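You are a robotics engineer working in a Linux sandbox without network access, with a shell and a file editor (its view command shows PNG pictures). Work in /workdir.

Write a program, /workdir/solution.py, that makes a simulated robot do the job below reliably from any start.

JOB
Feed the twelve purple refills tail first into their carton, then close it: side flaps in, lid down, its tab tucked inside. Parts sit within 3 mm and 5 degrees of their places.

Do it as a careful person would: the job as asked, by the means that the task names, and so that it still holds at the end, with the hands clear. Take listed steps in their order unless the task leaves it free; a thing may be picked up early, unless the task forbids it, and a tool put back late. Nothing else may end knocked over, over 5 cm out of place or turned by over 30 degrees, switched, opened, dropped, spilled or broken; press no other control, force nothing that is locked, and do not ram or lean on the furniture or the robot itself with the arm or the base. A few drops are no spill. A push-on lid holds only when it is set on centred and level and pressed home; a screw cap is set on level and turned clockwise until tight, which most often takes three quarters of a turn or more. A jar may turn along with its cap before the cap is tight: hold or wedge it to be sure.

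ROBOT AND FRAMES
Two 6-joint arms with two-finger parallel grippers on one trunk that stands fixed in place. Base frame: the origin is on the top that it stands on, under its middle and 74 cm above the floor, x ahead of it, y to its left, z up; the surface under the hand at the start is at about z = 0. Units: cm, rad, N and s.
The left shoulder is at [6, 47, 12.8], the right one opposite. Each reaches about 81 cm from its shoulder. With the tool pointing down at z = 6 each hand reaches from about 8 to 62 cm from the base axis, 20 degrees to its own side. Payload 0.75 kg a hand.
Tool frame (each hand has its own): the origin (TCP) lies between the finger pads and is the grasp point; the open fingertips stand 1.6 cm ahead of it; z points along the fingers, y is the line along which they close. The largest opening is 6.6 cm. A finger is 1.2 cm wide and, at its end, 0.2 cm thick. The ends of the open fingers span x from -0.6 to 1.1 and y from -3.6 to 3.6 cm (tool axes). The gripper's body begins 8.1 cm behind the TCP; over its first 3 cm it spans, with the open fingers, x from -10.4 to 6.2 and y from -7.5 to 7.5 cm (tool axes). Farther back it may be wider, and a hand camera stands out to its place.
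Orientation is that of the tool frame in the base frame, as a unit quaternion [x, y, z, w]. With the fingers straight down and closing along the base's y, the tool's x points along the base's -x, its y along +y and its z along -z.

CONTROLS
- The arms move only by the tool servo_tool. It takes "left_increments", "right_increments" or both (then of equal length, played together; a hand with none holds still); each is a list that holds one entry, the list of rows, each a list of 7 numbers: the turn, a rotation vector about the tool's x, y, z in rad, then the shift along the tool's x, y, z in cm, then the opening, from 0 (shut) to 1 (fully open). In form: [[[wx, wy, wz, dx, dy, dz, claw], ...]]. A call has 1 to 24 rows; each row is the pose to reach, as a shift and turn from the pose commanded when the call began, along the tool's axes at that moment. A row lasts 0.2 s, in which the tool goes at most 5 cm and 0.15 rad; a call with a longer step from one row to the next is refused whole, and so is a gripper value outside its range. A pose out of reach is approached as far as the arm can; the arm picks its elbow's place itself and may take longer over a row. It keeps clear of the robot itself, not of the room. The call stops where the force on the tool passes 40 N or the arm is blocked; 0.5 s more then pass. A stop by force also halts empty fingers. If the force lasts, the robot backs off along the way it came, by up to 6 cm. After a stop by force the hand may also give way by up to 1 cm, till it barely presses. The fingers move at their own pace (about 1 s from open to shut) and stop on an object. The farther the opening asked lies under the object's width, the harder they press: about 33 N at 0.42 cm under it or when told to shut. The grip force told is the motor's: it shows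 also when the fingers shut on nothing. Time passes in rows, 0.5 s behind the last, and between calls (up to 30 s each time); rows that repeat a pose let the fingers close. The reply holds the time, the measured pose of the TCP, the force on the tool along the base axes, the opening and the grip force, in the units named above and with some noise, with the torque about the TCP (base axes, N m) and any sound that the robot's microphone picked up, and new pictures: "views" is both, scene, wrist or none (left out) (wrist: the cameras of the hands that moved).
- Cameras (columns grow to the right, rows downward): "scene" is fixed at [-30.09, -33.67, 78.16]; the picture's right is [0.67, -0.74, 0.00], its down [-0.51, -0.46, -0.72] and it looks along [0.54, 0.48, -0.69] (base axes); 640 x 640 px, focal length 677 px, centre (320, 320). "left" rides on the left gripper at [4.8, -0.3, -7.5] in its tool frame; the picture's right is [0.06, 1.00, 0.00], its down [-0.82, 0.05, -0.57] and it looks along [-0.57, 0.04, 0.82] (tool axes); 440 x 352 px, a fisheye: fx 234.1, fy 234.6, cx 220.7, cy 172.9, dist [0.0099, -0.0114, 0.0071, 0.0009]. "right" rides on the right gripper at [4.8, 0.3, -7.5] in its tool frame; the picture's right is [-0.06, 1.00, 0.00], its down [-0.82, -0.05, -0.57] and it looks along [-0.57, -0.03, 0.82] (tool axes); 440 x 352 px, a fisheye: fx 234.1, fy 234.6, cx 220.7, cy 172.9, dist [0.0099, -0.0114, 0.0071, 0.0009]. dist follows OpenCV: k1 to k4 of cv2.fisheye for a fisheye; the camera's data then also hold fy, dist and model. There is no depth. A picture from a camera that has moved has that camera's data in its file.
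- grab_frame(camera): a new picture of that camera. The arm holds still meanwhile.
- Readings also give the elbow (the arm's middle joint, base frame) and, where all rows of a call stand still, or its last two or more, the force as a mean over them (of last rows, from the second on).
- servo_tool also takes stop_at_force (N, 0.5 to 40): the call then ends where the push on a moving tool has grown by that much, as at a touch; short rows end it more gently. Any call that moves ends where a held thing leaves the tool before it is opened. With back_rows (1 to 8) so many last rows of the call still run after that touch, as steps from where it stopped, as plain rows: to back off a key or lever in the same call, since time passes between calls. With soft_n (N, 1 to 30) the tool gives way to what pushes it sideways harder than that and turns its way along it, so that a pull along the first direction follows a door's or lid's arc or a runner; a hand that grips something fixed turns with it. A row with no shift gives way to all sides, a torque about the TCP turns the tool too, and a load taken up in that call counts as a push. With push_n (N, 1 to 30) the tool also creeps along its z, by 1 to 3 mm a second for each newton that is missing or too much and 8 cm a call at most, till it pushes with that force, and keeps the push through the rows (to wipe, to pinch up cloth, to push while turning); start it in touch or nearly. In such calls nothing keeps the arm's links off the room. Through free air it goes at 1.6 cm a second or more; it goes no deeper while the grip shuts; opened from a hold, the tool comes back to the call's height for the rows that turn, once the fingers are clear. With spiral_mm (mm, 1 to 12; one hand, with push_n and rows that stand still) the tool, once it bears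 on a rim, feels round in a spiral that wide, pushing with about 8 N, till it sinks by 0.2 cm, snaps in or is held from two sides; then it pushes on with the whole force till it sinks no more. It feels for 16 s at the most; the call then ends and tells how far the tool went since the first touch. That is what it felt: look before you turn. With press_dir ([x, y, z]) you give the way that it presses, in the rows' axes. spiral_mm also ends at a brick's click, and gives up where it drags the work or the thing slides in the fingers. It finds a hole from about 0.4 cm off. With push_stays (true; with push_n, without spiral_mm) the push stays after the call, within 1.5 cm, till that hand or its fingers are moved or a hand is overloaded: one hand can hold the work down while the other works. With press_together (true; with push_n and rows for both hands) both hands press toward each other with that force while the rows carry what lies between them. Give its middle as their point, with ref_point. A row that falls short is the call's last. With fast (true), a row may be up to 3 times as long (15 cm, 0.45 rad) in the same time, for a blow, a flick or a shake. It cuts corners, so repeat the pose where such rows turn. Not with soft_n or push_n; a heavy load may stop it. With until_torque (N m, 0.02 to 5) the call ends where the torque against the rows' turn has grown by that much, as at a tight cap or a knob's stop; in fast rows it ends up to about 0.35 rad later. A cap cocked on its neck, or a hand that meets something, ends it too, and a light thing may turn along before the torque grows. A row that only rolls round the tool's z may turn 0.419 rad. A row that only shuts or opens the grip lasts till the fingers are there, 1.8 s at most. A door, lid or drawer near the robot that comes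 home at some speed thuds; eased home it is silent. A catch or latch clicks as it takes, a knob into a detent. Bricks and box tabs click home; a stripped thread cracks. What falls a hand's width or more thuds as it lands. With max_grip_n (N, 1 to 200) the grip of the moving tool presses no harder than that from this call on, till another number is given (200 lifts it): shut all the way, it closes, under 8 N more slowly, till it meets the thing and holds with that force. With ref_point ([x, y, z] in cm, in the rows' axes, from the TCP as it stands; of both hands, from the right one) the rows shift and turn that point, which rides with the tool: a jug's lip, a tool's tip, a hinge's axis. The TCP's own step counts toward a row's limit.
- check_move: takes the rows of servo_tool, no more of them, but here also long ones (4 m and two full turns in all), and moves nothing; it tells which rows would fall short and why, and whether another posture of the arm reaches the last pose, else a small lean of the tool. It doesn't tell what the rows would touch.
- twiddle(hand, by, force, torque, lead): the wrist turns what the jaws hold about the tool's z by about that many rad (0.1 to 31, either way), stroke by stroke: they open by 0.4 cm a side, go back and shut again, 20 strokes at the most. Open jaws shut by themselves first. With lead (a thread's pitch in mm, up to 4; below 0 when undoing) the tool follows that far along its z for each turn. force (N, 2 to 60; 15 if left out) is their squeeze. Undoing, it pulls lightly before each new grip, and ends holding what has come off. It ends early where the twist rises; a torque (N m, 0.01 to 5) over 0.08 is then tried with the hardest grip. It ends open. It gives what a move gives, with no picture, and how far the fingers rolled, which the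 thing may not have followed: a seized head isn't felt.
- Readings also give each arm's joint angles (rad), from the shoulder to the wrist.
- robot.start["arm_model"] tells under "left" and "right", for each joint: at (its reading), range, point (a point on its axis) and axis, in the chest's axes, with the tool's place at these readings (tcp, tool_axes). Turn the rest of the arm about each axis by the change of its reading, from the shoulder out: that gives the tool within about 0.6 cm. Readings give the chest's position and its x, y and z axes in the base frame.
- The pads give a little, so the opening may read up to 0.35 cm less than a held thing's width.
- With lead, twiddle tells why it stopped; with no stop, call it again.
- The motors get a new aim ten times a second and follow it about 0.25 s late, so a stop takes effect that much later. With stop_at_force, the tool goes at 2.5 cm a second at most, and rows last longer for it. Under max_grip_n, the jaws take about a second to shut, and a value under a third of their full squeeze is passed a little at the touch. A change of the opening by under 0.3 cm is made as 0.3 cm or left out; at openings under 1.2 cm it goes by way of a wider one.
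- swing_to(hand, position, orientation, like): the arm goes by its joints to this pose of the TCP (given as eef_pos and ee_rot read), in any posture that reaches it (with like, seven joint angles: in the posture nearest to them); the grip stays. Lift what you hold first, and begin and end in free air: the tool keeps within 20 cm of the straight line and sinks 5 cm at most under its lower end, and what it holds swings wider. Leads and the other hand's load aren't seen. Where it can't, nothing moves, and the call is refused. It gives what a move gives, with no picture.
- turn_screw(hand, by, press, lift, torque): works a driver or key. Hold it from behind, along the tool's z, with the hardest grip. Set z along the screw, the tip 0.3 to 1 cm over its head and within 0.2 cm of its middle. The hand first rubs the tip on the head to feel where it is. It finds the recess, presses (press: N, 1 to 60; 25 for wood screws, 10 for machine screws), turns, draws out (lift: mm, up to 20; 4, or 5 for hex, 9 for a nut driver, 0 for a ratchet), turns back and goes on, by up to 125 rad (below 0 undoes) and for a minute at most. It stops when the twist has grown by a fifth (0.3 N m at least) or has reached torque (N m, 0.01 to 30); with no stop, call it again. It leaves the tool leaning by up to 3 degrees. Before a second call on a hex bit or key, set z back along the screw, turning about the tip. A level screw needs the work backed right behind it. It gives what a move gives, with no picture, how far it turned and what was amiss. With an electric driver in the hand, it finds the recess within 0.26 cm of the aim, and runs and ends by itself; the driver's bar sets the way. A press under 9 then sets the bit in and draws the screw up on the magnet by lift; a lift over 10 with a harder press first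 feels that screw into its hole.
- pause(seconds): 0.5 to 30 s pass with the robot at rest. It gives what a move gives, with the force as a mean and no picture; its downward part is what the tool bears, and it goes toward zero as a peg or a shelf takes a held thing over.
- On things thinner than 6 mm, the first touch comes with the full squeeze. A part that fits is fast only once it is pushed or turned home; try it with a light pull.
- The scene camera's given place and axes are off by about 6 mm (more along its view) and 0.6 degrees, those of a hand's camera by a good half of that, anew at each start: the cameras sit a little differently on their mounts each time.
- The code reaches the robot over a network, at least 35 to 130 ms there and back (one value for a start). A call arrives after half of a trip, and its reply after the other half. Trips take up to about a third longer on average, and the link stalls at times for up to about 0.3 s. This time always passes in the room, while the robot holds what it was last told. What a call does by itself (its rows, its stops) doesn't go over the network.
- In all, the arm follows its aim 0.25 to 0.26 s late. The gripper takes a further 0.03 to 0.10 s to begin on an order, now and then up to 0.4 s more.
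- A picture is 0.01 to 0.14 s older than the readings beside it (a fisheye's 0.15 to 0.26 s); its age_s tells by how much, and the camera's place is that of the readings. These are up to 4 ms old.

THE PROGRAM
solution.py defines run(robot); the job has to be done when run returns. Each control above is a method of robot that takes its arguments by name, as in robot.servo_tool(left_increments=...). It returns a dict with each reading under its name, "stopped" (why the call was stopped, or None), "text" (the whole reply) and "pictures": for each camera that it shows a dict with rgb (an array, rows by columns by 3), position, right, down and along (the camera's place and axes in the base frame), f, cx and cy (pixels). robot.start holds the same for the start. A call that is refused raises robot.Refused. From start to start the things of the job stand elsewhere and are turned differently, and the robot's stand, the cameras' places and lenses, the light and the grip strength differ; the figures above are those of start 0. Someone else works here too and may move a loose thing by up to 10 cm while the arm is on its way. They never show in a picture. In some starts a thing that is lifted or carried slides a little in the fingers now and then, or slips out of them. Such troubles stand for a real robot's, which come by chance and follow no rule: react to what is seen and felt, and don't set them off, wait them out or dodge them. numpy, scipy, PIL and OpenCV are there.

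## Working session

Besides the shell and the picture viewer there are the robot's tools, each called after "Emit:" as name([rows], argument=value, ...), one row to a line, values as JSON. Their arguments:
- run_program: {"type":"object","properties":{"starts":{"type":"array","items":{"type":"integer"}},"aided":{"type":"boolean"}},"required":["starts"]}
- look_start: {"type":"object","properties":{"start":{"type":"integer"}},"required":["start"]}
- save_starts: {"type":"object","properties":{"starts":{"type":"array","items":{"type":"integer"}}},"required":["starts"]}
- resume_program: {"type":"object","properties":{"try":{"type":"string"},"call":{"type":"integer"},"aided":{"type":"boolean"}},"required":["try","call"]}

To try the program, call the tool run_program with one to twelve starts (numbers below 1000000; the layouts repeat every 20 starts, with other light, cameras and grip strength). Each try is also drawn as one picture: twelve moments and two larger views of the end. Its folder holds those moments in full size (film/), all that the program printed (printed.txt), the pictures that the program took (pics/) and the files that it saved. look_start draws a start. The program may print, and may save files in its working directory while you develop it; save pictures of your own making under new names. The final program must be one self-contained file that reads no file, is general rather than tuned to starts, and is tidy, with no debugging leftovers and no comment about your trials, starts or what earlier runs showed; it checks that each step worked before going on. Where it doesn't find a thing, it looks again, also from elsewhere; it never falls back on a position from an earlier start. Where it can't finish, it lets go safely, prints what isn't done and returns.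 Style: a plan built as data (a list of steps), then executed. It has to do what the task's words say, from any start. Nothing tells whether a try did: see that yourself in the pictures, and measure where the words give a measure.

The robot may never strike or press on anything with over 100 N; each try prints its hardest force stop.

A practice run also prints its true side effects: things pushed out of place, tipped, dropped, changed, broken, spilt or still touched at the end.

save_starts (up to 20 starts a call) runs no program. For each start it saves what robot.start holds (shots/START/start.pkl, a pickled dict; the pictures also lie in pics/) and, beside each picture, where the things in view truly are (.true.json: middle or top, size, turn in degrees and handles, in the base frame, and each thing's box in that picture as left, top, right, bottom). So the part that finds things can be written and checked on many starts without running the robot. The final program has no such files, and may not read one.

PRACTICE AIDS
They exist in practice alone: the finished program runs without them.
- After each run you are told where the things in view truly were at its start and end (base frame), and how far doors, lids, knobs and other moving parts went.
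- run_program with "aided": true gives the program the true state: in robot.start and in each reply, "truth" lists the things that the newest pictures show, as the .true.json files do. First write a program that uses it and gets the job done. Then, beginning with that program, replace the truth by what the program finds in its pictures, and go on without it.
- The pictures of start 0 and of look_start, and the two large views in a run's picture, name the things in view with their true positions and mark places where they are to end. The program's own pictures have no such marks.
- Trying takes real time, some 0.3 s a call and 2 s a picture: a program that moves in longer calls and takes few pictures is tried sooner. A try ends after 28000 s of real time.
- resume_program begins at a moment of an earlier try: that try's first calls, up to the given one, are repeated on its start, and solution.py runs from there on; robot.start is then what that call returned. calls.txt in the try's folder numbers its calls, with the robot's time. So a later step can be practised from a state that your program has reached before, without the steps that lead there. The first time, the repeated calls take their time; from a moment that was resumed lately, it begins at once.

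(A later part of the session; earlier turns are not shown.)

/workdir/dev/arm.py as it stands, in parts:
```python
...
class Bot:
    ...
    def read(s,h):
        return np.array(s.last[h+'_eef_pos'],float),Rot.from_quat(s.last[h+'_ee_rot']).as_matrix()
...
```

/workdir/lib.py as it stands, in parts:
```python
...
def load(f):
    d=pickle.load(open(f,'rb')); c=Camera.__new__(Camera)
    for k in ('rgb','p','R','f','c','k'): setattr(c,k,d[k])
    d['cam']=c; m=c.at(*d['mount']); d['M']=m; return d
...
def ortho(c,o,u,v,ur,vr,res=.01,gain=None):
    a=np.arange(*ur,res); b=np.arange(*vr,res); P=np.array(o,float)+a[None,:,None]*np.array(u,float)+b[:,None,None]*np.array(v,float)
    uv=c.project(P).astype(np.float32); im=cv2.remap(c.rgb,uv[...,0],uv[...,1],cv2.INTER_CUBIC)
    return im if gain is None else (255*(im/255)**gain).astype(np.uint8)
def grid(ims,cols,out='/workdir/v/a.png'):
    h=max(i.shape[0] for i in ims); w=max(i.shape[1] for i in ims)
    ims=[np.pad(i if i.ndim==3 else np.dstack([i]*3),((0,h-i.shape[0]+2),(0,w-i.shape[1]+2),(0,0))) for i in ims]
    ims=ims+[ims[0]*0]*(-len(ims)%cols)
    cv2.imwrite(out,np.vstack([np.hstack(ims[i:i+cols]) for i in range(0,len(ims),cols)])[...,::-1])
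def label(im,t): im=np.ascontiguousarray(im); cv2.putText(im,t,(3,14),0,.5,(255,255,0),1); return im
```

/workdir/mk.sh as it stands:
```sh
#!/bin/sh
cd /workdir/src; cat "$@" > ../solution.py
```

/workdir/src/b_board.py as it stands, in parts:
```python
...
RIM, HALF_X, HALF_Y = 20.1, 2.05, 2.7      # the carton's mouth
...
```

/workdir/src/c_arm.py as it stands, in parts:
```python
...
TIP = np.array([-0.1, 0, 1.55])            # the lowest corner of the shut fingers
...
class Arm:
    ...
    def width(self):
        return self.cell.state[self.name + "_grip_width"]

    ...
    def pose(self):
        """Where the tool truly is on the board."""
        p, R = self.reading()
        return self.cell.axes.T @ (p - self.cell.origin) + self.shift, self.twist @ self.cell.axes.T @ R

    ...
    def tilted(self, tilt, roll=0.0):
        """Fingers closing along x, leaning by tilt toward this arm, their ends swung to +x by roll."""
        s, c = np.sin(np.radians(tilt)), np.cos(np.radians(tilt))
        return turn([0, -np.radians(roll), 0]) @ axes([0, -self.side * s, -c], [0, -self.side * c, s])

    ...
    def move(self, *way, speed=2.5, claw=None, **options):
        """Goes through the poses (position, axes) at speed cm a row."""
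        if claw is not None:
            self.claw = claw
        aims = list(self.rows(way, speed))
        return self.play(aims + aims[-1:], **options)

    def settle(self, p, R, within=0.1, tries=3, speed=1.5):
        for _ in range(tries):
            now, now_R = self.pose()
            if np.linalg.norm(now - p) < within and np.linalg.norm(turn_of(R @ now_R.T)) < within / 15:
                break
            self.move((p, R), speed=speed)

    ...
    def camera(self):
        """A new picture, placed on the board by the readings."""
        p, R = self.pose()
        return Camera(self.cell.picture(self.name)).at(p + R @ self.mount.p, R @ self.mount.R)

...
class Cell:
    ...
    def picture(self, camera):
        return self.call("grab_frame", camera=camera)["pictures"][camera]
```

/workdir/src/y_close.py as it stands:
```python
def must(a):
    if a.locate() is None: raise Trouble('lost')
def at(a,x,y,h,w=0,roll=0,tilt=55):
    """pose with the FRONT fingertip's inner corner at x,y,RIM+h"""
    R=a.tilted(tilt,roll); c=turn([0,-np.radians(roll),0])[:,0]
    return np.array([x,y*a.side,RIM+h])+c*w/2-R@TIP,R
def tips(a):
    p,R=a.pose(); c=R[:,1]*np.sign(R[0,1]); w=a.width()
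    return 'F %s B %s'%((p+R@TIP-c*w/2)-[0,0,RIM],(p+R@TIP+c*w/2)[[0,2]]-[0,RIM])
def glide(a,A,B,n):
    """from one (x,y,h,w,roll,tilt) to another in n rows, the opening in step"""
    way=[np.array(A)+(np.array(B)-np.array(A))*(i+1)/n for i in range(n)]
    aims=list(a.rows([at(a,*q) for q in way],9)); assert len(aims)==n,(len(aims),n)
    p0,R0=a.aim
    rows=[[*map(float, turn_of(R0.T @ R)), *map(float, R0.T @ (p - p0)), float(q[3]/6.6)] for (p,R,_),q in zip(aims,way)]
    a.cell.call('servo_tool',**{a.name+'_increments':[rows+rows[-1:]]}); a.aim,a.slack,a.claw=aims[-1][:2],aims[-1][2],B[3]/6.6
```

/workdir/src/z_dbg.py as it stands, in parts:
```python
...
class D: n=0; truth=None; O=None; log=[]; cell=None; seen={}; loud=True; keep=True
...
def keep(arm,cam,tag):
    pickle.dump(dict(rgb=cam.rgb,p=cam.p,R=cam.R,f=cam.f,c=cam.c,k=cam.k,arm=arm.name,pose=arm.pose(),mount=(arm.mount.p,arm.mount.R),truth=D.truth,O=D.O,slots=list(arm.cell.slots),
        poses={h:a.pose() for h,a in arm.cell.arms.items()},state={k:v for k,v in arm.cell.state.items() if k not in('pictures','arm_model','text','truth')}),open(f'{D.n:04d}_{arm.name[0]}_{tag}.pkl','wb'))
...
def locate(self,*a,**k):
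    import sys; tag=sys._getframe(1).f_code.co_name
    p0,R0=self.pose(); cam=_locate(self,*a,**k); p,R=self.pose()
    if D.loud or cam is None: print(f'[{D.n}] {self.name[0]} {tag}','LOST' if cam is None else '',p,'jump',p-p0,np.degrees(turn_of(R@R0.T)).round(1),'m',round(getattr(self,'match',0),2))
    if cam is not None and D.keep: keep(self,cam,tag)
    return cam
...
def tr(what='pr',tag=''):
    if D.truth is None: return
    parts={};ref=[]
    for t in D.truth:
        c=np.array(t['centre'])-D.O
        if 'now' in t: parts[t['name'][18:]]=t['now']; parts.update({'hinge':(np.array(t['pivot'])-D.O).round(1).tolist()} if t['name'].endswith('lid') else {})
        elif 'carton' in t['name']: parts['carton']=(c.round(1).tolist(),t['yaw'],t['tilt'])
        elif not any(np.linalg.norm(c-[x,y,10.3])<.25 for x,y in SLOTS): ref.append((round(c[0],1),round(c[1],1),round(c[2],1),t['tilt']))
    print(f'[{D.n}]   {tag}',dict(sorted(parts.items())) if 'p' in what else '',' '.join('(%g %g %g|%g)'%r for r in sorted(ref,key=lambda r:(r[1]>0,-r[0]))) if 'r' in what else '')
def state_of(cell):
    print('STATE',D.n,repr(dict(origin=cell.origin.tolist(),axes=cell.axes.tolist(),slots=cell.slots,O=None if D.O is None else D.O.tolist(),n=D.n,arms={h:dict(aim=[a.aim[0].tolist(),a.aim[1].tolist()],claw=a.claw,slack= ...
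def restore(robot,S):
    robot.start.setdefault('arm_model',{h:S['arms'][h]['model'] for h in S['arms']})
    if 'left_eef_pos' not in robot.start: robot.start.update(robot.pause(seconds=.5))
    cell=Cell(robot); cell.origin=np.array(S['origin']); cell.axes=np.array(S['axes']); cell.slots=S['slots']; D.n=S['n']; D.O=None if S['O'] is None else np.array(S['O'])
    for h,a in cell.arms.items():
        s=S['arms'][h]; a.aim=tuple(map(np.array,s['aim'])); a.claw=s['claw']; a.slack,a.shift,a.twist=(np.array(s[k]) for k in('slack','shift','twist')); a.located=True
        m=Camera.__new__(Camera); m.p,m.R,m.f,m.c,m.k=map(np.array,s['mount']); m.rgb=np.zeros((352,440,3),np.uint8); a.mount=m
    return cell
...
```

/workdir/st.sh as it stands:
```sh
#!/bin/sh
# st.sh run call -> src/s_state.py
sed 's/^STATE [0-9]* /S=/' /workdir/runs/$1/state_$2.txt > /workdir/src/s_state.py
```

View /workdir/v/a.png

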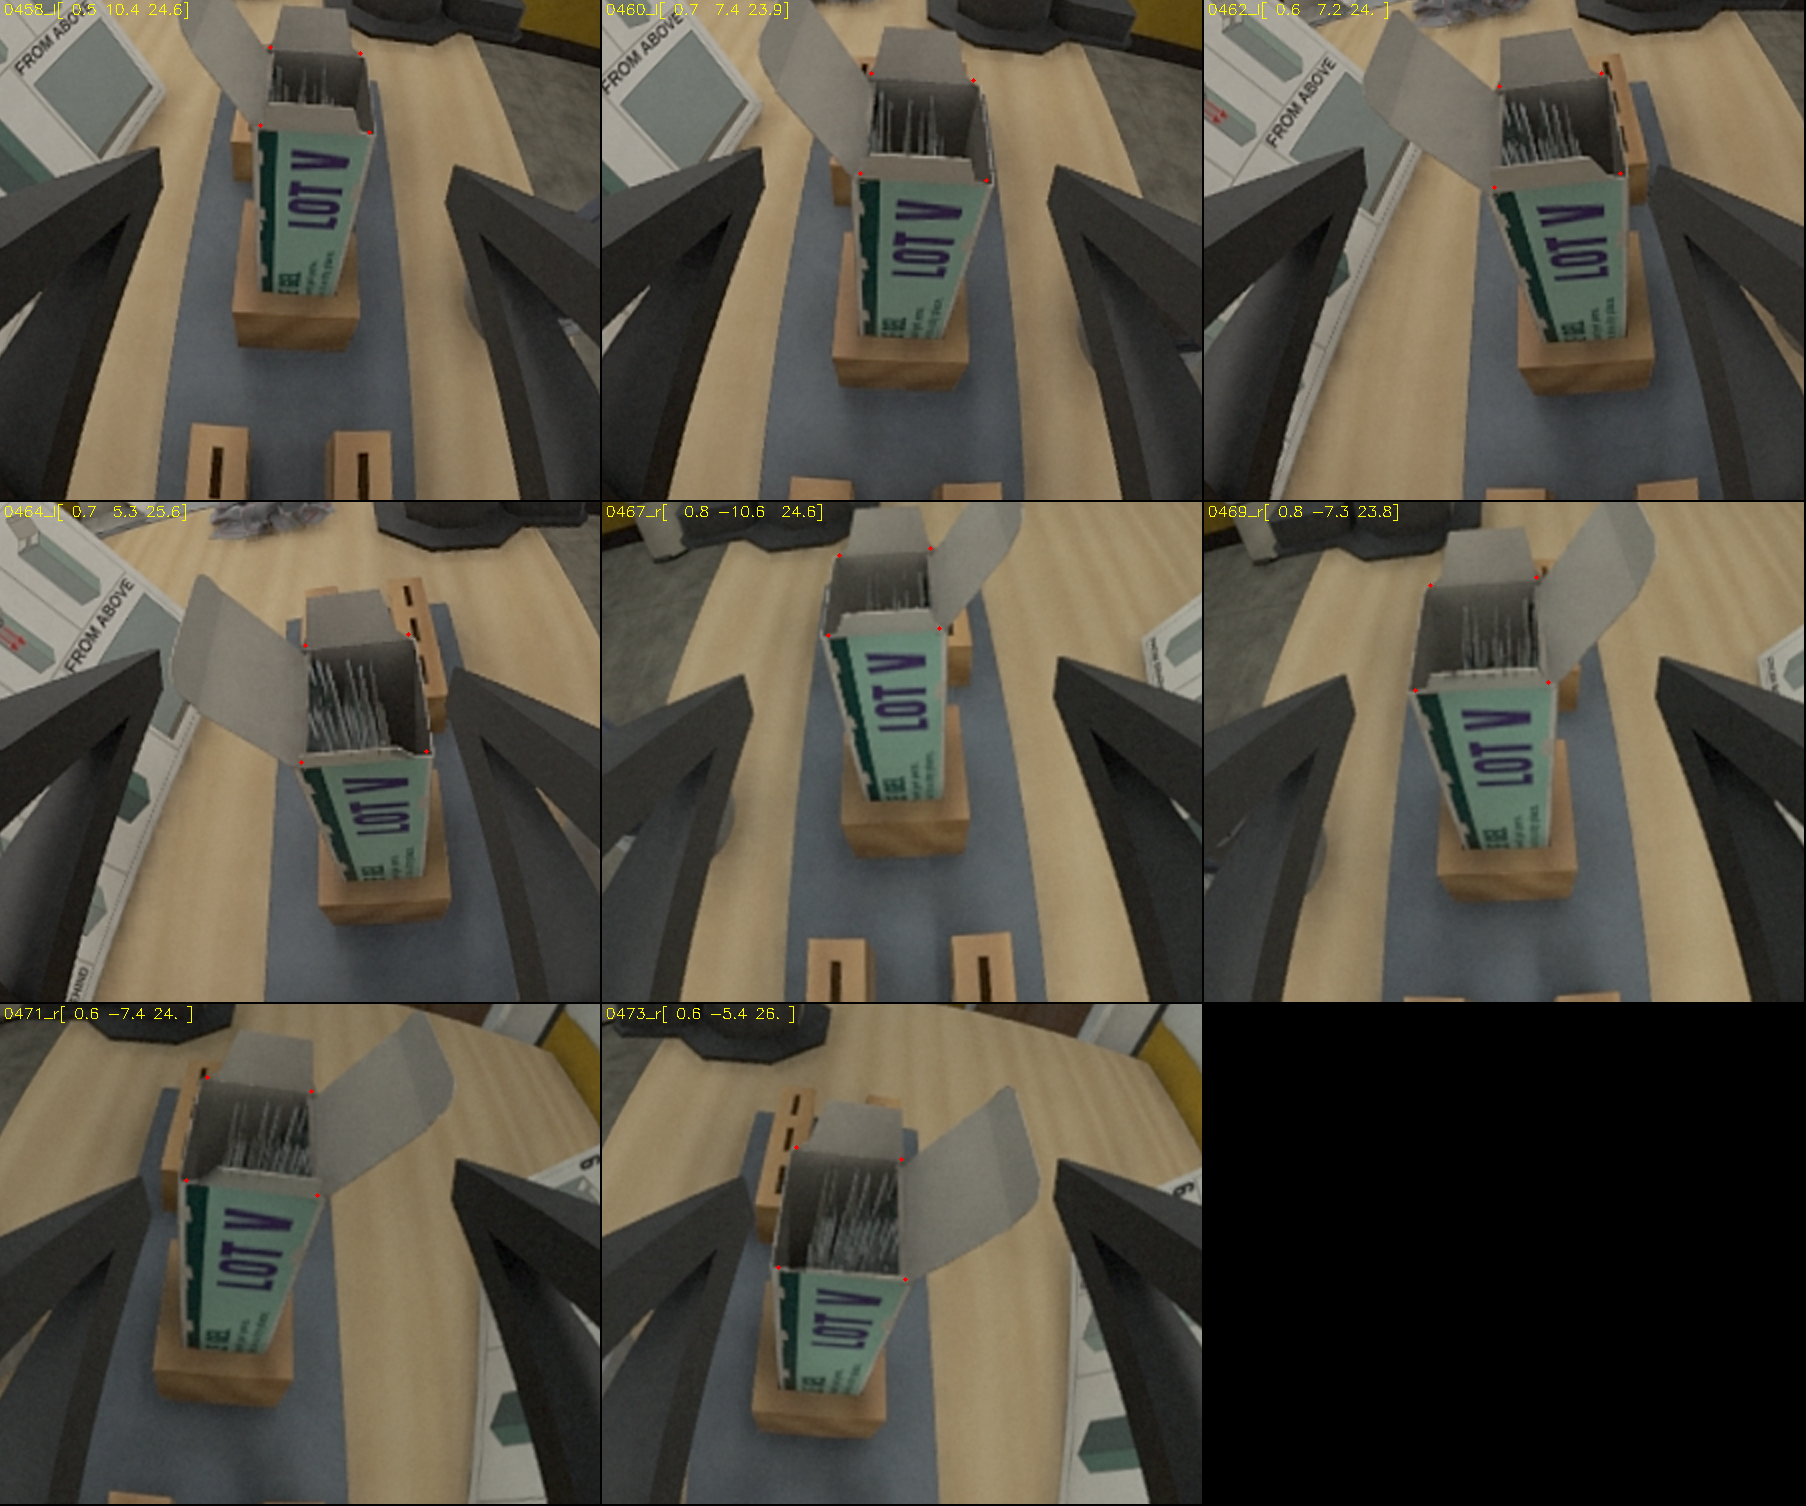

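```bash
cd /workdir && cat runs/012_start0/solution.py | tail -45; cat runs/012_start0/printed.txt | cut -c1-220
```

```text
        s=S['arms'][h]; a.aim=tuple(map(np.array,s['aim'])); a.claw=s['claw']; a.slack,a.shift,a.twist=(np.array(s[k]) for k in('slack','shift','twist')); a.located=True
        m=Camera.__new__(Camera); m.p,m.R,m.f,m.c,m.k=map(np.array,s['mount']); m.rgb=np.zeros((352,440,3),np.uint8); a.mount=m
    return cell
def begin(robot):
    cell=Cell(robot); cell.origin,cell.axes=find_board(robot.start['pictures']['scene'],SLOTS)
    for h,a in cell.arms.items(): a.mount=camera_mount(robot.start['pictures'][h],*a.reading())
    for h,a in cell.arms.items():
        p,R=a.pose(); a.move(([8,a.side*max(22,abs(p[1])),33],R))
    for h,a in cell.arms.items():
        a.swing([0,20*a.side,30],a.tilted(40)); a.locate(); a.settle([0,20*a.side,30],a.tilted(40),.3); a.locate()
    return cell
def must(a):
    if a.locate() is None: raise Trouble('lost')
def at(a,x,y,h,w=0,roll=0,tilt=55):
    """pose with the FRONT fingertip's inner corner at x,y,RIM+h"""
    R=a.tilted(tilt,roll); c=turn([0,-np.radians(roll),0])[:,0]
    return np.array([x,y*a.side,RIM+h])+c*w/2-R@TIP,R
def tips(a):
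    p,R=a.pose(); c=R[:,1]*np.sign(R[0,1]); w=a.width()
    return 'F %s B %s'%((p+R@TIP-c*w/2)-[0,0,RIM],(p+R@TIP+c*w/2)[[0,2]]-[0,RIM])
def glide(a,A,B,n):
    """from one (x,y,h,w,roll,tilt) to another in n rows, the opening in step"""
    way=[np.array(A)+(np.array(B)-np.array(A))*(i+1)/n for i in range(n)]
    aims=list(a.rows([at(a,*q) for q in way],9)); assert len(aims)==n,(len(aims),n)
    p0,R0=a.aim
    rows=[[*map(float, turn_of(R0.T @ R)), *map(float, R0.T @ (p - p0)), float(q[3]/6.6)] for (p,R,_),q in zip(aims,way)]
    a.cell.call('servo_tool',**{a.name+'_increments':[rows+rows[-1:]]}); a.aim,a.slack,a.claw=aims[-1][:2],aims[-1][2],B[3]/6.6
def flap(a,x,w,roll):
    a.move(at(a,x,8,4,w,roll),at(a,x,5.2,2,w,roll),claw=w/6.6); must(a); a.settle(*at(a,x,5.2,.5,w,roll)); must(a)
    a.move(at(a,x,5,.5,w,roll),at(a,x,1.7,.5,w,roll),at(a,x,1.35,.2,w,roll),speed=.5); must(a); a.settle(*at(a,x,1.35,.2,w,roll)); tr('p','flap down '+tips(a))
def run(robot):
    D.loud=False
    cell=begin(robot); L,Rr=cell.arms.values()
    for a in (L,Rr): a.move(([0,25*a.side,29],a.tilted(40)))
    state_of(cell)
    flap(Rr,-.7,0,35); flap(L,-.4,6.6,15)
    def see(tag,c=L): c.locate(); tr('p',tag+' '+tips(L))
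    q=(-.4,1.35,.2,6.6,15,55)
    for n in ((-.4,1.35,.2,4,18,55),(-.4,1.35,.2,3,22,55),(-.5,1.35,.2,2.2,22,55),(-1,1.35,.2,2.2,22,55)):
        glide(L,q,n,8); q=n; see(str(n)); cell.picture('scene')
    Rr.move(at(Rr,-1,2.5,.5,0,35),at(Rr,-2,6,1,0,35),speed=.6); see('R out')
    Rr.move(([0,-13,23],Rr.tilted(80)),claw=1); see('obs',Rr)
    state_of(cell)
    for n in ((-2.8,1.2,.7,4,5,55),(-4.3,.5,.9,4,0,50),(-3.4,0,.8,2.8,0,45),(-3,0,.8,2.8,0,45),(-2.6,0,.8,2.8,0,45),(-2.2,0,.75,2.8,0,45),(-1.85,0,.7,2.8,0,45),(-1.85,0,.45,2.8,0,45),(-1.85,0,.2,2.8,0,45),(-1.85,0,0,2.8,0,45),(-1.85,0,-.2,2.8,0,45),(-1.85,0,4,2.8,0,45)):
        glide(L,q,n,8); q=n; L.locate(); L.settle(*at(L,*n),.1,1); see(str(n[:4]),Rr)
[23] STOPPED stopped in row 2 (right hand): the arm was blocked; the commanded pose is now the measured one
[23]   flap down F [-0.86 -4.31  0.8 ] B [-0.86  0.8 ] {'hinge': [2.1, 0.0, 20.1], 'left flap': 112.0, 'lid': 122.0, 'right flap': 118.0, 'tuck tab': 12.0} 
[34]   flap down F [-0.61  1.3   0.27] B [5.78 1.93] {'hinge': [2.0, 0.1, 20.1], 'left flap': 0.9, 'lid': 121.9, 'right flap': 103.0, 'tuck tab': 12.0} 
[36]   (-0.4, 1.35, 0.2, 4, 18, 55) F [-0.32  1.55  0.12] B [3.47 1.37] {'hinge': [2.0, 0.1, 20.1], 'left flap': -0.0, 'lid': 96.5, 'right flap': 103.3, 'tuck tab': 12.5} 
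[39]   (-0.4, 1.35, 0.2, 3, 22, 55) F [-0.43  1.27  0.21] B [2.33 1.32] {'hinge': [2.0, 0.1, 20.1], 'left flap': -0.0, 'lid': 78.0, 'right flap': 103.4, 'tuck tab': 12.5} 
[42]   (-0.5, 1.35, 0.2, 2.2, 22, 55) F [-0.45  1.37  0.42] B [1.47 1.21] {'hinge': [1.6, 0.1, 20.2], 'left flap': 5.4, 'lid': 69.3, 'right flap': 103.5, 'tuck tab': 12.5} 
[45]   (-1, 1.35, 0.2, 2.2, 22, 55) F [-0.93  1.2   0.2 ] B [1.   0.98] {'hinge': [1.8, 0.1, 20.2], 'left flap': -0.0, 'lid': 36.9, 'right flap': 103.6, 'tuck tab': 12.5} 
[48]   R out F [-0.94  1.21  0.17] B [0.98 0.95] {'hinge': [1.9, 0.1, 20.2], 'left flap': -0.0, 'lid': 35.9, 'right flap': 103.7, 'tuck tab': 12.4} 
[50]   obs F [-0.96  1.21  0.17] B [0.97 0.96] {'hinge': [1.8, 0.1, 20.2], 'left flap': -0.0, 'lid': 35.8, 'right flap': 103.8, 'tuck tab': 12.2} 
[54]   (-2.8, 1.2, 0.7, 4) F [-2.98  1.15  0.82] B [1.09 1.18] {'hinge': [1.7, 0.0, 20.2], 'left flap': 16.9, 'lid': 55.5, 'right flap': 103.9, 'tuck tab': 0.0} 
[58]   (-4.3, 0.5, 0.9, 4) F [-4.44  0.49  0.93] B [-0.35  0.93] {'hinge': [2.1, 0.0, 20.1], 'left flap': 3.6, 'lid': 14.1, 'right flap': 106.8, 'tuck tab': 0.0} 
[62]   (-3.4, 0, 0.8, 2.8) F [-3.44 -0.18  0.87] B [-0.73  0.87] {'hinge': [2.0, 0.0, 20.1], 'left flap': 3.0, 'lid': 10.4, 'right flap': 107.9, 'tuck tab': 0.0} 
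[66]   (-3, 0, 0.8, 2.8) F [-2.9   0.05  0.64] B [-0.19  0.65] {'hinge': [2.6, 0.0, 20.1], 'left flap': 1.9, 'lid': 3.6, 'right flap': 111.9, 'tuck tab': 0.0} 
[70]   (-2.6, 0, 0.8, 2.8) F [-2.6  -0.14  1.06] B [0.11 1.07] {'hinge': [2.7, 0.0, 20.1], 'left flap': 3.4, 'lid': 13.0, 'right flap': 107.0, 'tuck tab': 18.5} 
[74]   (-2.2, 0, 0.75, 2.8) F [-2.34 -0.15  0.65] B [0.43 0.66] {'hinge': [3.1, -0.2, 20.1], 'left flap': 2.1, 'lid': 5.0, 'right flap': 111.2, 'tuck tab': 9.3} 
[78]   (-1.85, 0, 0.7, 2.8) F [-1.82 -0.02  0.4 ] B [0.89 0.39] {'hinge': [2.0, -0.2, 20.2], 'left flap': 1.4, 'lid': 0.0, 'right flap': 115.1, 'tuck tab': 20.7} 
[82]   (-1.85, 0, 0.45, 2.8) F [-1.87  0.21  0.32] B [0.84 0.33] {'hinge': [2.3, -0.1, 20.1], 'left flap': 1.7, 'lid': 2.0, 'right flap': 113.1, 'tuck tab': 20.5} 
[86]   (-1.85, 0, 0.2, 2.8) F [-1.88  0.24  0.  ] B [0.83 0.02] {'hinge': [2.3, 0.1, 20.1], 'left flap': 1.4, 'lid': -0.0, 'right flap': 115.2, 'tuck tab': 20.3} 
[90]   (-1.85, 0, 0, 2.8) F [-1.81 -0.03 -0.01] B [ 0.9  -0.02] {'hinge': [2.2, 0.1, 20.2], 'left flap': 1.4, 'lid': -0.0, 'right flap': 115.2, 'tuck tab': 20.1} 
[94]   (-1.85, 0, -0.2, 2.8) F [-1.83 -0.   -0.17] B [ 0.88 -0.17] {'hinge': [2.3, -0.4, 20.2], 'left flap': 1.4, 'lid': -0.0, 'right flap': 115.2, 'tuck tab': 20.0} 
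[98]   (-1.85, 0, 4, 2.8) F [-1.78 -0.09  4.32] B [0.93 4.32] {'hinge': [2.3, -0.1, 20.1], 'left flap': 7.9, 'lid': 34.1, 'right flap': 106.9, 'tuck tab': 19.9} 
```

```bash
cd /workdir && cat > src/e17.py <<'E'
def run(robot):
    D.loud=False
    cell=restore(robot,S); L,Rr=cell.arms.values(); T=68
    for a in (L,Rr):
        a.move(([0,14*a.side,27],a.tilted(T)),claw=1); must(a)
    def flap(a,x,w,roll):
        P=lambda y,h: at(a,x,y,h,w,roll,T)
        a.move(P(6,2),claw=1); must(a); a.move(P(5,.8),claw=w/6.6); a.settle(*P(5,.7),.15,2)
        a.move(P(1.9,.7),P(1.4,.3),speed=.5); a.settle(*P(1.4,.3),.15,2); cell.picture('scene'); tr('p','flap '+tips(a))
    flap(Rr,-.7,0,25); flap(L,-.4,6.6,15)
    def see(tag,c=L): c.locate(); tr('p',tag+' '+tips(L)+' w%.2f'%L.width())
    q=(-.4,1.35,.25,6.6,15,T)
    for n in ((-.4,1.35,.25,4,18,T),(-.5,1.35,.3,3,22,T),(-.7,1.35,.3,2.4,22,T),(-1,1.35,.3,2.4,22,T)):
        glide(L,q,n,6); q=n; see(str(n[:4])); cell.picture('scene')
    Rr.move(at(Rr,-1,2.5,.5,0,25,T),at(Rr,-1.5,6,1,0,25,T),speed=.6); see('R out')
    Rr.move(([0,-9,20.5],Rr.tilted(85)),claw=1); see('obs',Rr)
    state_of(cell)
E
./mk.sh a_geo.py b_board.py c_arm.py z_dbg.py y_close.py s_state.py e17.py
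```

```text
(no output)
```

Emit:
resume_program(try="022_start0", call=452, aided=true)

```text
start 0: the program ran to its end; ended at 568 s after 36 calls; force stops 0; side effects: dozen lid is still touched; dozen flap a is still touched; picture: runs/024_start0/film.png
truly, at the start (base frame, cm): purple ink refill middle [14.8, 14.0, 10.3], turned 180.0 degrees; purple ink refill middle [22.8, 14.0, 10.3], turned 180.0 degrees; purple ink refill middle [14.8, 18.5, 10.3], turned 180.0 degrees; purple ink refill middle [22.8, 18.5, 10.3], turned 180.0 degrees; purple ink refill middle [14.8, 23.0, 10.3], turned 180.0 degrees; purple ink refill middle [22.8, 23.0, 10.3], turned 180.0 degrees; purple ink refill middle [14.8, -13.0, 10.3], turned 180.0 degrees; purple ink refill middle [22.8, -13.0, 10.3], turned 180.0 degrees; purple ink refill middle [14.8, -17.5, 10.3], turned 180.0 degrees; purple ink refill middle [22.8, -17.5, 10.3], turned 180.0 degrees; purple ink refill middle [14.8, -22.0, 10.3], turned 180.0 degrees; purple ink refill middle [22.8, -22.0, 10.3], turned 180.0 degrees; purple ink carton tuck tab middle [23.4, 0.5, 24.1], turned to 12.0 degrees (shut 100.0, open 0.0); purple ink carton lid middle [22.0, 0.5, 21.7], turned to 122.0 degrees (shut 0.0, open 150.0); purple ink carton right flap middle [19.0, -2.7, 21.0], turned to 118.0 degrees (shut 0.0, open 140.0); purple ink carton left flap middle [19.0, 3.6, 21.1], turned to 112.0 degrees (shut 0.0, open 140.0)
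truly, at the end (base frame, cm): purple ink refill middle [17.3, 0.5, 10.6], turned -22.0 degrees; purple ink refill middle [16.7, 0.1, 10.6], turned -28.0 degrees; purple ink refill middle [18.6, 0.3, 10.7], turned -18.0 degrees; purple ink refill middle [17.9, 0.2, 10.7], turned -20.0 degrees; purple ink refill middle [19.7, 0.2, 10.7], turned -17.0 degrees; purple ink refill middle [19.1, 0.2, 10.7], turned -18.0 degrees; purple ink refill middle [18.2, 2.4, 10.6], turned -18.0 degrees; purple ink refill middle [17.7, 2.6, 10.6], turned -22.0 degrees; purple ink refill middle [18.9, 2.6, 10.6], turned -16.0 degrees; purple ink carton left flap middle [18.2, 3.3, 20.4], turned to 4.5 degrees (shut 0.0, open 140.0); purple ink carton lid middle [19.7, 1.8, 22.3], turned to 76.7 degrees (shut 0.0, open 150.0); purple ink carton tuck tab middle [18.8, 1.8, 25.0], turned to 13.2 degrees (shut 100.0, open 0.0); purple ink carton right flap middle [18.1, -0.6, 21.3], turned to 65.9 degrees (shut 0.0, open 140.0); purple ink refill carton middle [18.4, 1.4, 10.9], turned -90.0 degrees; refill packing board middle [18.8, 1.2, 3.5], turned -90.0 degrees; refill carton leaflet middle [47.6, -5.3, 13.3], turned -104.0 degrees
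truly, parts that move: purple ink carton tuck tab turns from 100 (shut) to 0 (open) degrees: 12 at the start, 12 to 13.2 on the way, 13.2 at the end; purple ink carton lid turns from 0 (shut) to 150 (open) degrees: 122 at the start, 76.7 to 122 on the way, 76.7 at the end; purple ink carton right flap turns from 0 (shut) to 140 (open) degrees: 118 at the start, 65.9 to 118.1 on the way, 65.9 at the end; purple ink carton left flap turns from 0 (shut) to 140 (open) degrees: 112 at the start, -0 to 112.1 on the way, 4.5 at the end
[465]   flap F [-0.65 -1.41  0.6 ] B [-0.65  0.6 ] {'carton': ([28.8, -5.8, 13.3], -104.0, 0), 'hinge': [2.0, 1.3, 20.2], 'left flap': 112.1, 'lid': 120.2, 'right flap': 66.5, 'tuck tab': 12.0} 
[472]   flap F [-0.46  1.4   0.25] B [5.89 1.92] {'hinge': [2.0, 1.3, 20.2], 'left flap': -0.0, 'lid': 120.0, 'right flap': 66.4, 'tuck tab': 12.0} 
[474]   (-0.4, 1.35, 0.25, 4) F [-0.4   1.12  0.26] B [3.42 1.56] w4.03 {'hinge': [2.0, 1.3, 20.2], 'left flap': -0.0, 'lid': 96.0, 'right flap': 66.7, 'tuck tab': 13.2} 
[477]   (-0.5, 1.35, 0.3, 3) F [-0.78  1.42  0.32] B [2.07 1.46] w3.07 {'hinge': [1.9, 1.3, 20.2], 'left flap': 2.9, 'lid': 76.9, 'right flap': 66.6, 'tuck tab': 13.2} 
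[480]   (-0.7, 1.35, 0.3, 2.4) F [-0.13  1.38  0.32] B [2.08 1.21] w2.38 {'hinge': [1.9, 1.4, 20.2], 'left flap': 1.4, 'lid': 76.8, 'right flap': 66.9, 'tuck tab': 13.2} 
[483]   (-1, 1.35, 0.3, 2.4) F [-0.44  1.57  0.36] B [1.76 1.26] w2.38 {'hinge': [1.6, 1.4, 20.3], 'left flap': 1.9, 'lid': 76.7, 'right flap': 66.5, 'tuck tab': 13.2} 
[486]   R out F [-0.71  1.39  0.54] B [1.5  1.43] w2.38 {'carton': ([-0.3, 0.9, 10.9], -90.0, 3), 'hinge': [1.3, 1.2, 20.4], 'left flap': 4.5, 'lid': 76.7, 'right flap': 66.2, 'tuck tab': 13.2} 
[488]   obs F [-0.75  1.4   0.54] B [1.46 1.42] w2.38 {'carton': ([28.8, -5.8, 13.3], -104.0, 0), 'hinge': [1.3, 1.2, 20.4], 'left flap': 4.5, 'lid': 76.7, 'right flap': 65.9, 'tuck tab': 13.2}
```

View /workdir/runs/024_start0/film.png

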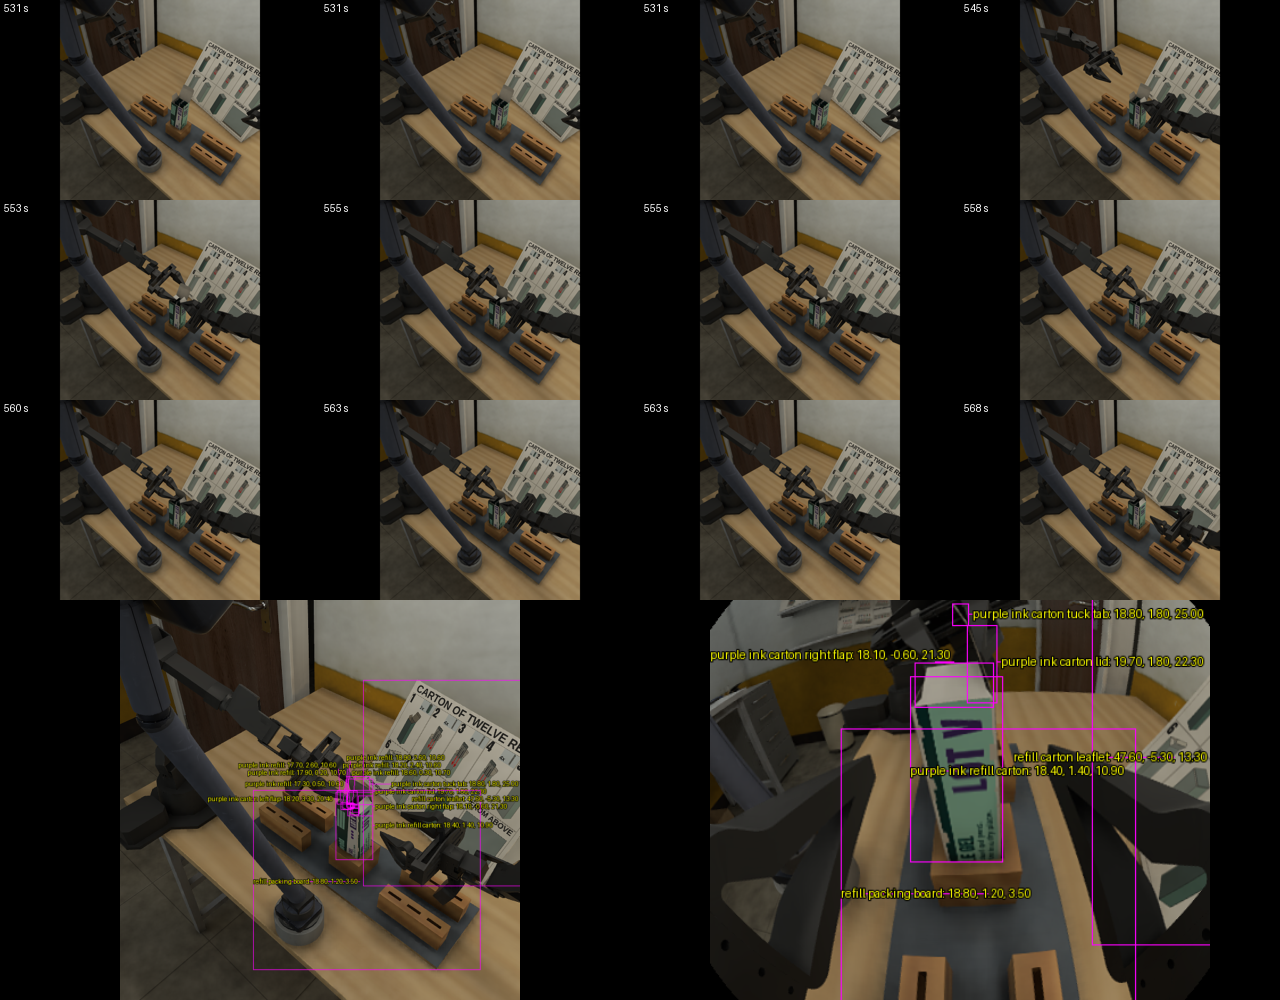

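```bash
cd /workdir && cat runs/024_start0/calls.txt | tail -38 | cut -c1-150; ls runs/024_start0 runs/024_start0/pics
```

```text
451 531.4 s servo_tool
452 531.5 s grab_frame
453 533.3 s servo_tool
454 533.4 s grab_frame
455 535.3 s servo_tool
456 535.4 s grab_frame
457 537.3 s servo_tool
458 537.4 s grab_frame
459 538.4 s servo_tool
460 539.4 s servo_tool
461 540.4 s servo_tool
462 543.0 s servo_tool
463 544.0 s servo_tool
464 545.0 s servo_tool
465 545.2 s grab_frame
466 546.9 s servo_tool
467 547.0 s grab_frame
468 548.0 s servo_tool
469 549.0 s servo_tool
470 551.7 s servo_tool
471 552.7 s servo_tool
472 552.8 s grab_frame
473 554.8 s servo_tool
474 554.9 s grab_frame
475 555.0 s grab_frame
476 557.3 s servo_tool
477 557.4 s grab_frame
478 557.5 s grab_frame
479 560.3 s servo_tool
480 560.4 s grab_frame
481 560.5 s grab_frame
482 562.6 s servo_tool
483 562.6 s grab_frame
484 562.8 s grab_frame
485 565.2 s servo_tool
486 565.4 s grab_frame
487 567.5 s servo_tool
488 567.6 s grab_frame
runs/024_start0:
0454_l_must.pkl
0456_r_must.pkl
0458_r_must.pkl
0467_l_must.pkl
0474_l_see.pkl
0477_l_see.pkl
0480_l_see.pkl
0483_l_see.pkl
0486_l_see.pkl
0488_r_see.pkl
calls.txt
film
film.png
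pics
printed.txt
solution.py
state_488.txt

runs/024_start0/pics:
500_scene.json
500_scene.png
502_left.json
502_left.png
504_right.json
504_right.png
506_right.json
506_right.png
513_scene.json
513_scene.png
515_left.json
515_left.png
520_scene.json
520_scene.png
522_left.json
522_left.png
523_scene.json
523_scene.png
525_left.json
525_left.png
526_scene.json
526_scene.png
528_left.json
528_left.png
529_scene.json
529_scene.png
531_left.json
531_left.png
532_scene.json
532_scene.png
534_left.json
534_left.png
536_right.json
536_right.png
```

```bash
cd /workdir && sed -i "s/elif 'carton' in t\['name'\]: parts/elif 'leaflet' in t['name'] or 'board' in t['name']: pass\n        elif 'carton' in t['name']: parts/" src/z_dbg.py && cat > src/e18.py <<'E'
def ang(n): 
    return [t['now'] for t in D.truth if t['name'].endswith(n)]
def run(robot):
    D.loud=True
    cell=restore(robot,S); L,Rr=cell.arms.values(); T=68
    for a in (L,Rr):
        a.move(([0,14*a.side,27],a.tilted(T)),claw=1); must(a)
    for a,w,roll,T in ((Rr,0,25,68),(Rr,0,0,68),(Rr,0,0,50),(L,0,25,68),(L,0,0,68),(L,0,0,50)):
        x=-.3 if roll else .2
        P=lambda y,h: at(a,x,y,h,w,roll,T)
        a.move(P(6,2),claw=1); must(a); a.move(P(5,1.4),claw=w/6.6); a.settle(*P(5,1.4),.15,2); must(a)
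        a.move(P(2.3,1.3),P(1.5,1),speed=.5)
        for h in (1,.7,.4):
            a.settle(*P(1.5,h),.08,2); cell.picture('scene'); p,R=a.pose(); t=p+R@TIP; f=ang(a.name+' flap')
            print(a.name,w,roll,T,(t-[0,0,RIM]),f,'offset',[round(t[2]-RIM-(2.7-abs(t[1]))*np.tan(np.radians(v)),2) for v in f])
        must(a)
        a.move(P(1.7,1.2),P(3,2),P(6,2),speed=1)
        a.move(([0,14*a.side,27],a.tilted(T)),claw=1)
E
./mk.sh a_geo.py b_board.py c_arm.py z_dbg.py y_close.py s_state.py e18.py
```

```text
(no output)
```

Emit:
resume_program(try="022_start0", call=452, aided=true)

```text
start 0: the program crashed; ended at 554 s after 25 calls; force stops 0; side effects: none; picture: runs/025_start0/film.png
truly, at the start (base frame, cm): purple ink refill middle [14.8, 14.0, 10.3], turned 180.0 degrees; purple ink refill middle [22.8, 14.0, 10.3], turned 180.0 degrees; purple ink refill middle [14.8, 18.5, 10.3], turned 180.0 degrees; purple ink refill middle [22.8, 18.5, 10.3], turned 180.0 degrees; purple ink refill middle [14.8, 23.0, 10.3], turned 180.0 degrees; purple ink refill middle [22.8, 23.0, 10.3], turned 180.0 degrees; purple ink refill middle [14.8, -13.0, 10.3], turned 180.0 degrees; purple ink refill middle [22.8, -13.0, 10.3], turned 180.0 degrees; purple ink refill middle [14.8, -17.5, 10.3], turned 180.0 degrees; purple ink refill middle [22.8, -17.5, 10.3], turned 180.0 degrees; purple ink refill middle [14.8, -22.0, 10.3], turned 180.0 degrees; purple ink refill middle [22.8, -22.0, 10.3], turned 180.0 degrees; purple ink carton tuck tab middle [23.4, 0.5, 24.1], turned to 12.0 degrees (shut 100.0, open 0.0); purple ink carton lid middle [22.0, 0.5, 21.7], turned to 122.0 degrees (shut 0.0, open 150.0); purple ink carton right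 flap middle [19.0, -2.7, 21.0], turned to 118.0 degrees (shut 0.0, open 140.0); purple ink carton left flap middle [19.0, 3.6, 21.1], turned to 112.0 degrees (shut 0.0, open 140.0)
truly, at the end (base frame, cm): purple ink refill middle [18.5, -0.3, 10.5], turned 180.0 degrees; purple ink refill middle [17.9, -0.7, 10.5], turned -178.0 degrees; purple ink refill middle [18.1, 1.8, 10.5], turned -180.0 degrees; purple ink refill middle [17.6, 1.7, 10.5], turned -179.0 degrees; purple ink refill middle [19.4, 1.6, 10.5], turned -179.0 degrees; purple ink refill middle [18.9, 1.8, 10.5], turned 179.0 degrees; purple ink refill middle [20.6, 1.8, 10.5], turned -180.0 degrees; purple ink refill middle [20.1, 1.8, 10.5], turned -180.0 degrees; purple ink carton right flap middle [19.0, -1.5, 20.9], turned to 48.6 degrees (shut 0.0, open 140.0); purple ink carton lid middle [22.0, 0.6, 21.7], turned to 120.1 degrees (shut 0.0, open 150.0); purple ink carton tuck tab middle [23.3, 0.6, 24.2], turned to 12.0 degrees (shut 100.0, open 0.0); purple ink carton left flap middle [19.0, 3.6, 21.1], turned to 112.1 degrees (shut 0.0, open 140.0); purple ink refill carton middle [18.8, 0.6, 10.7], turned -90.0 degrees; refill packing board middle [18.8, 0.5, 3.5], turned -90.0 degrees; refill carton leaflet middle [47.6, -5.3, 13.3], turned -104.0 degrees
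truly, parts that move: purple ink carton tuck tab turns from 100 (shut) to 0 (open) degrees: 12 at the start, 12 to 12 on the way, 12 at the end; purple ink carton lid turns from 0 (shut) to 150 (open) degrees: 122 at the start, 120.1 to 122 on the way, 120.1 at the end; purple ink carton right flap turns from 0 (shut) to 140 (open) degrees: 118 at the start, 12.7 to 118.1 on the way, 48.6 at the end; purple ink carton left flap turns from 0 (shut) to 140 (open) degrees: 112 at the start, 112 to 112.1 on the way, 112.1 at the end
[454] l must  [-0.25 14.03 26.01] jump [-0.42  0.16 -0.66] [2.1 0.5 0. ] m 0.95
[456] r must  [  0.19 -14.36  25.98] jump [ 0.02 -0.42 -0.59] [-2.2  0.6 -0.1] m 0.97
[458] r must  [-0.86 -7.42 22.66] jump [-0.33  0.01  0.11] [-0.5  0.4  0.7] m 0.99
[460] r must  [-0.57 -6.38 21.74] jump [-0.02  0.09 -0.25] [-0.2  0.4  0.5] m 0.99
right 0 25 68 [-0.38 -1.55  0.81] [29.6] offset [np.float64(0.16)]
right 0 25 68 [-0.44 -1.53  0.51] [17.2] offset [np.float64(0.15)]
right 0 25 68 [-0.19 -1.46  0.46] [12.8] offset [np.float64(0.18)]
[471] r must  [-0.66 -3.   21.1 ] jump [-0.19 -0.14 -0.07] [ 0.3 -0.1  0.2] m 1.0
[475] r must  [ 0.77 -7.23 22.65] jump [0.34 0.08 0.2 ] [ 0.1 -0.6 -1.1] m 0.97
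[477] r must LOST [ 0.11 -6.42 22.21] jump [0. 0. 0.] [0. 0. 0.] m 0.97
Traceback (most recent call last):
  File "solution.py", line 557, in run
    a.move(P(6,2),claw=1); must(a); a.move(P(5,1.4),claw=w/6.6); a.settle(*P(5,1.4),.15,2); must(a)
                                                                                            ~~~~^^^
  File "solution.py", line 531, in must
    if a.locate() is None: raise Trouble('lost')
                           ^^^^^^^^^^^^^^^^^^^^^
<run_path>.Trouble: lost
```

```bash
cd /workdir && python3 - <<'E'
s=open('src/e17.py').read()
s=s.replace("""a.move(P(6,2),claw=1); must(a); a.move(P(5,.8),claw=w/6.6); a.settle(*P(5,.7),.15,2)
        a.move(P(1.9,.7),P(1.4,.3),speed=.5); a.settle(*P(1.4,.3),.15,2); cell.picture('scene'); tr('p','flap '+tips(a))""",
"""a.move(P(6,2),claw=1); must(a); a.move(P(5,1.3),claw=w/6.6); a.locate(); a.settle(*P(5,1.3),.2,2)
        a.move(P(2.3,1.3),P(1.5,.9),speed=.5); a.locate(); a.settle(*P(1.4,.35),.1,3); a.locate(); tr('p','flap '+tips(a))""")
open('src/e17.py','w').write(s)
E
./mk.sh a_geo.py b_board.py c_arm.py z_dbg.py y_close.py s_state.py e17.py
```

```text
(no output)
```

Emit:
resume_program(try="022_start0", call=452, aided=true)

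```text
start 0: the program ran to its end; ended at 569 s after 41 calls; force stops 0; side effects: dozen lid is still touched; dozen flap a is still touched; picture: runs/026_start0/film.png
truly, at the start (base frame, cm): purple ink refill middle [14.8, 14.0, 10.3], turned 180.0 degrees; purple ink refill middle [22.8, 14.0, 10.3], turned 180.0 degrees; purple ink refill middle [14.8, 18.5, 10.3], turned 180.0 degrees; purple ink refill middle [22.8, 18.5, 10.3], turned 180.0 degrees; purple ink refill middle [14.8, 23.0, 10.3], turned 180.0 degrees; purple ink refill middle [22.8, 23.0, 10.3], turned 180.0 degrees; purple ink refill middle [14.8, -13.0, 10.3], turned 180.0 degrees; purple ink refill middle [22.8, -13.0, 10.3], turned 180.0 degrees; purple ink refill middle [14.8, -17.5, 10.3], turned 180.0 degrees; purple ink refill middle [22.8, -17.5, 10.3], turned 180.0 degrees; purple ink refill middle [14.8, -22.0, 10.3], turned 180.0 degrees; purple ink refill middle [22.8, -22.0, 10.3], turned 180.0 degrees; purple ink carton tuck tab middle [23.4, 0.5, 24.1], turned to 12.0 degrees (shut 100.0, open 0.0); purple ink carton lid middle [22.0, 0.5, 21.7], turned to 122.0 degrees (shut 0.0, open 150.0); purple ink carton right flap middle [19.0, -2.7, 21.0], turned to 118.0 degrees (shut 0.0, open 140.0); purple ink carton left flap middle [19.0, 3.6, 21.1], turned to 112.0 degrees (shut 0.0, open 140.0)
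truly, at the end (base frame, cm): purple ink refill middle [18.4, -0.3, 10.5], turned -177.0 degrees; purple ink refill middle [17.8, -0.7, 10.5], turned -173.0 degrees; purple ink refill middle [19.6, -0.5, 10.6], turned -173.0 degrees; purple ink refill middle [18.9, -0.7, 10.5], turned -178.0 degrees; purple ink refill middle [20.2, -0.7, 10.6], turned -166.0 degrees; purple ink refill middle [18.0, 1.8, 10.5], turned -175.0 degrees; purple ink refill middle [17.4, 1.7, 10.5], turned -177.0 degrees; purple ink carton left flap middle [18.6, 2.2, 20.3], turned to 3.0 degrees (shut 0.0, open 140.0); purple ink carton lid middle [19.4, 0.5, 21.8], turned to 51.8 degrees (shut 0.0, open 150.0); purple ink carton tuck tab middle [17.6, 0.5, 23.9], turned to 12.0 degrees (shut 100.0, open 0.0); purple ink carton right flap middle [18.6, -1.2, 20.5], turned to 14.6 degrees (shut 0.0, open 140.0); purple ink refill carton middle [18.7, 0.5, 10.7], turned -90.0 degrees; refill packing board middle [18.8, 0.5, 3.5], turned -90.0 degrees; refill carton leaflet middle [47.6, -5.3, 13.3], turned -104.0 degrees
truly, parts that move: purple ink carton tuck tab turns from 100 (shut) to 0 (open) degrees: 12 at the start, 12 to 12 on the way, 12 at the end; purple ink carton lid turns from 0 (shut) to 150 (open) degrees: 122 at the start, 51.8 to 122 on the way, 51.8 at the end; purple ink carton right flap turns from 0 (shut) to 140 (open) degrees: 118 at the start, 4.4 to 118.1 on the way, 14.6 at the end; purple ink carton left flap turns from 0 (shut) to 140 (open) degrees: 112 at the start, -0 to 112.1 on the way, 3 at the end
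[468]   flap F [-0.57 -1.4   0.35] B [-0.57  0.35] {'hinge': [2.1, 0.0, 20.1], 'left flap': 112.1, 'lid': 120.2, 'right flap': 7.4, 'tuck tab': 12.0} 
[477]   flap F [-0.44  1.34  0.25] B [5.9  1.97] {'hinge': [2.1, 0.0, 20.1], 'left flap': -0.0, 'lid': 120.0, 'right flap': 6.4, 'tuck tab': 12.0} 
[479]   (-0.4, 1.35, 0.25, 4) F [-0.35  1.34  0.29] B [3.51 1.56] w4.06 {'hinge': [2.1, 0.0, 20.1], 'left flap': 4.0, 'lid': 99.8, 'right flap': 6.4, 'tuck tab': 12.0} 
[482]   (-0.5, 1.35, 0.3, 3) F [-0.59  1.36  0.41] B [2.35 1.6 ] w3.17 {'hinge': [2.1, 0.0, 20.1], 'left flap': 8.4, 'lid': 78.3, 'right flap': 6.5, 'tuck tab': 12.0} 
[485]   (-0.7, 1.35, 0.3, 2.4) F [-0.69  1.33  0.28] B [1.61 1.2 ] w2.48 {'hinge': [1.9, 0.0, 20.2], 'left flap': 1.2, 'lid': 61.9, 'right flap': 6.5, 'tuck tab': 12.0} 
[488]   (-1, 1.35, 0.3, 2.4) F [-1.16  1.44  0.3 ] B [1.17 1.24] w2.51 {'carton': ([-0.1, 0.0, 10.7], -90.0, 1), 'hinge': [1.7, 0.0, 20.2], 'left flap': 2.9, 'lid': 52.0, 'right flap': 5.4, 'tuck tab': 12.0} 
[491]   R out F [-1.16  1.47  0.31] B [1.16 1.25] w2.51 {'carton': ([-0.1, 0.0, 10.7], -90.0, 1), 'hinge': [1.7, 0.0, 20.2], 'left flap': 3.4, 'lid': 52.7, 'right flap': 15.1, 'tuck tab': 12.0} 
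[493]   obs F [-1.19  1.48  0.31] B [1.13 1.25] w2.51 {'carton': ([-0.1, 0.0, 10.7], -90.0, 1), 'hinge': [1.7, 0.0, 20.2], 'left flap': 3.0, 'lid': 51.8, 'right flap': 14.7, 'tuck tab': 12.0}
```

```bash
cd /workdir && ./st.sh 026_start0 493 && cat > src/e19.py <<'E'
def run(robot):
    D.loud=False
    cell=restore(robot,S); L,Rr=cell.arms.values(); T=68
    Rr.move(([0,-7.5,19],Rr.tilted(85))); Rr.locate()
    def see(tag):
        k=D.keep; D.keep=False; L.locate(); D.keep=True; keep(Rr,Rr.camera(),'obs')
        d={t['name'][18:]:t for t in D.truth if 'now' in t}
        print(D.n,tag,tips(L),'w%.2f'%L.width(),' '.join('%s %g'%(k[:3],v['now']) for k,v in sorted(d.items())),(np.array(d['lid']['pivot'])-D.O).round(1) if 'lid' in d else '')
    q=(-1,1.35,.3,2.4,22,T)
    for n in ((-2,1.35,.3,2.4,22,T),(-2.9,1.35,.4,2.4,22,T),(-3.7,1.35,.3,3,22,T),(-3.7,.5,.3,3,22,T)):
        glide(L,q,n,6); q=n; see(str(n[:5]))
E
./mk.sh a_geo.py b_board.py c_arm.py z_dbg.py y_close.py s_state.py e19.py
cat > obs.py <<'E'
exec(open('/workdir/lib.py').read())
run=sys.argv[1]; ims=[]
for f in sorted(glob.glob(f'runs/{run}/*_obs.pkl'))[int(sys.argv[2]) if len(sys.argv)>2 else 0:][:20]:
    d=load(f); im=ortho(d['cam'],[0,0,20.1],[1,0,0],[0,0,-1],(-5.5,4),(-4.5,2),.025,.7)
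    ims.append(label(im,f.split('/')[-1][:4]))
grid(ims,4)
E
python3 - <<'E'
exec(open('/workdir/lib.py').read())
d=load('/workdir/runs/026_start0/0493_r_see.pkl'); grid([cv2.resize((255*(d['rgb']/255)**.7).astype(np.uint8),None,fx=2,fy=2,interpolation=cv2.INTER_CUBIC)],1); print(d['cam'].p)
E
```

```text
[  0.45 -15.39  25.62]
```

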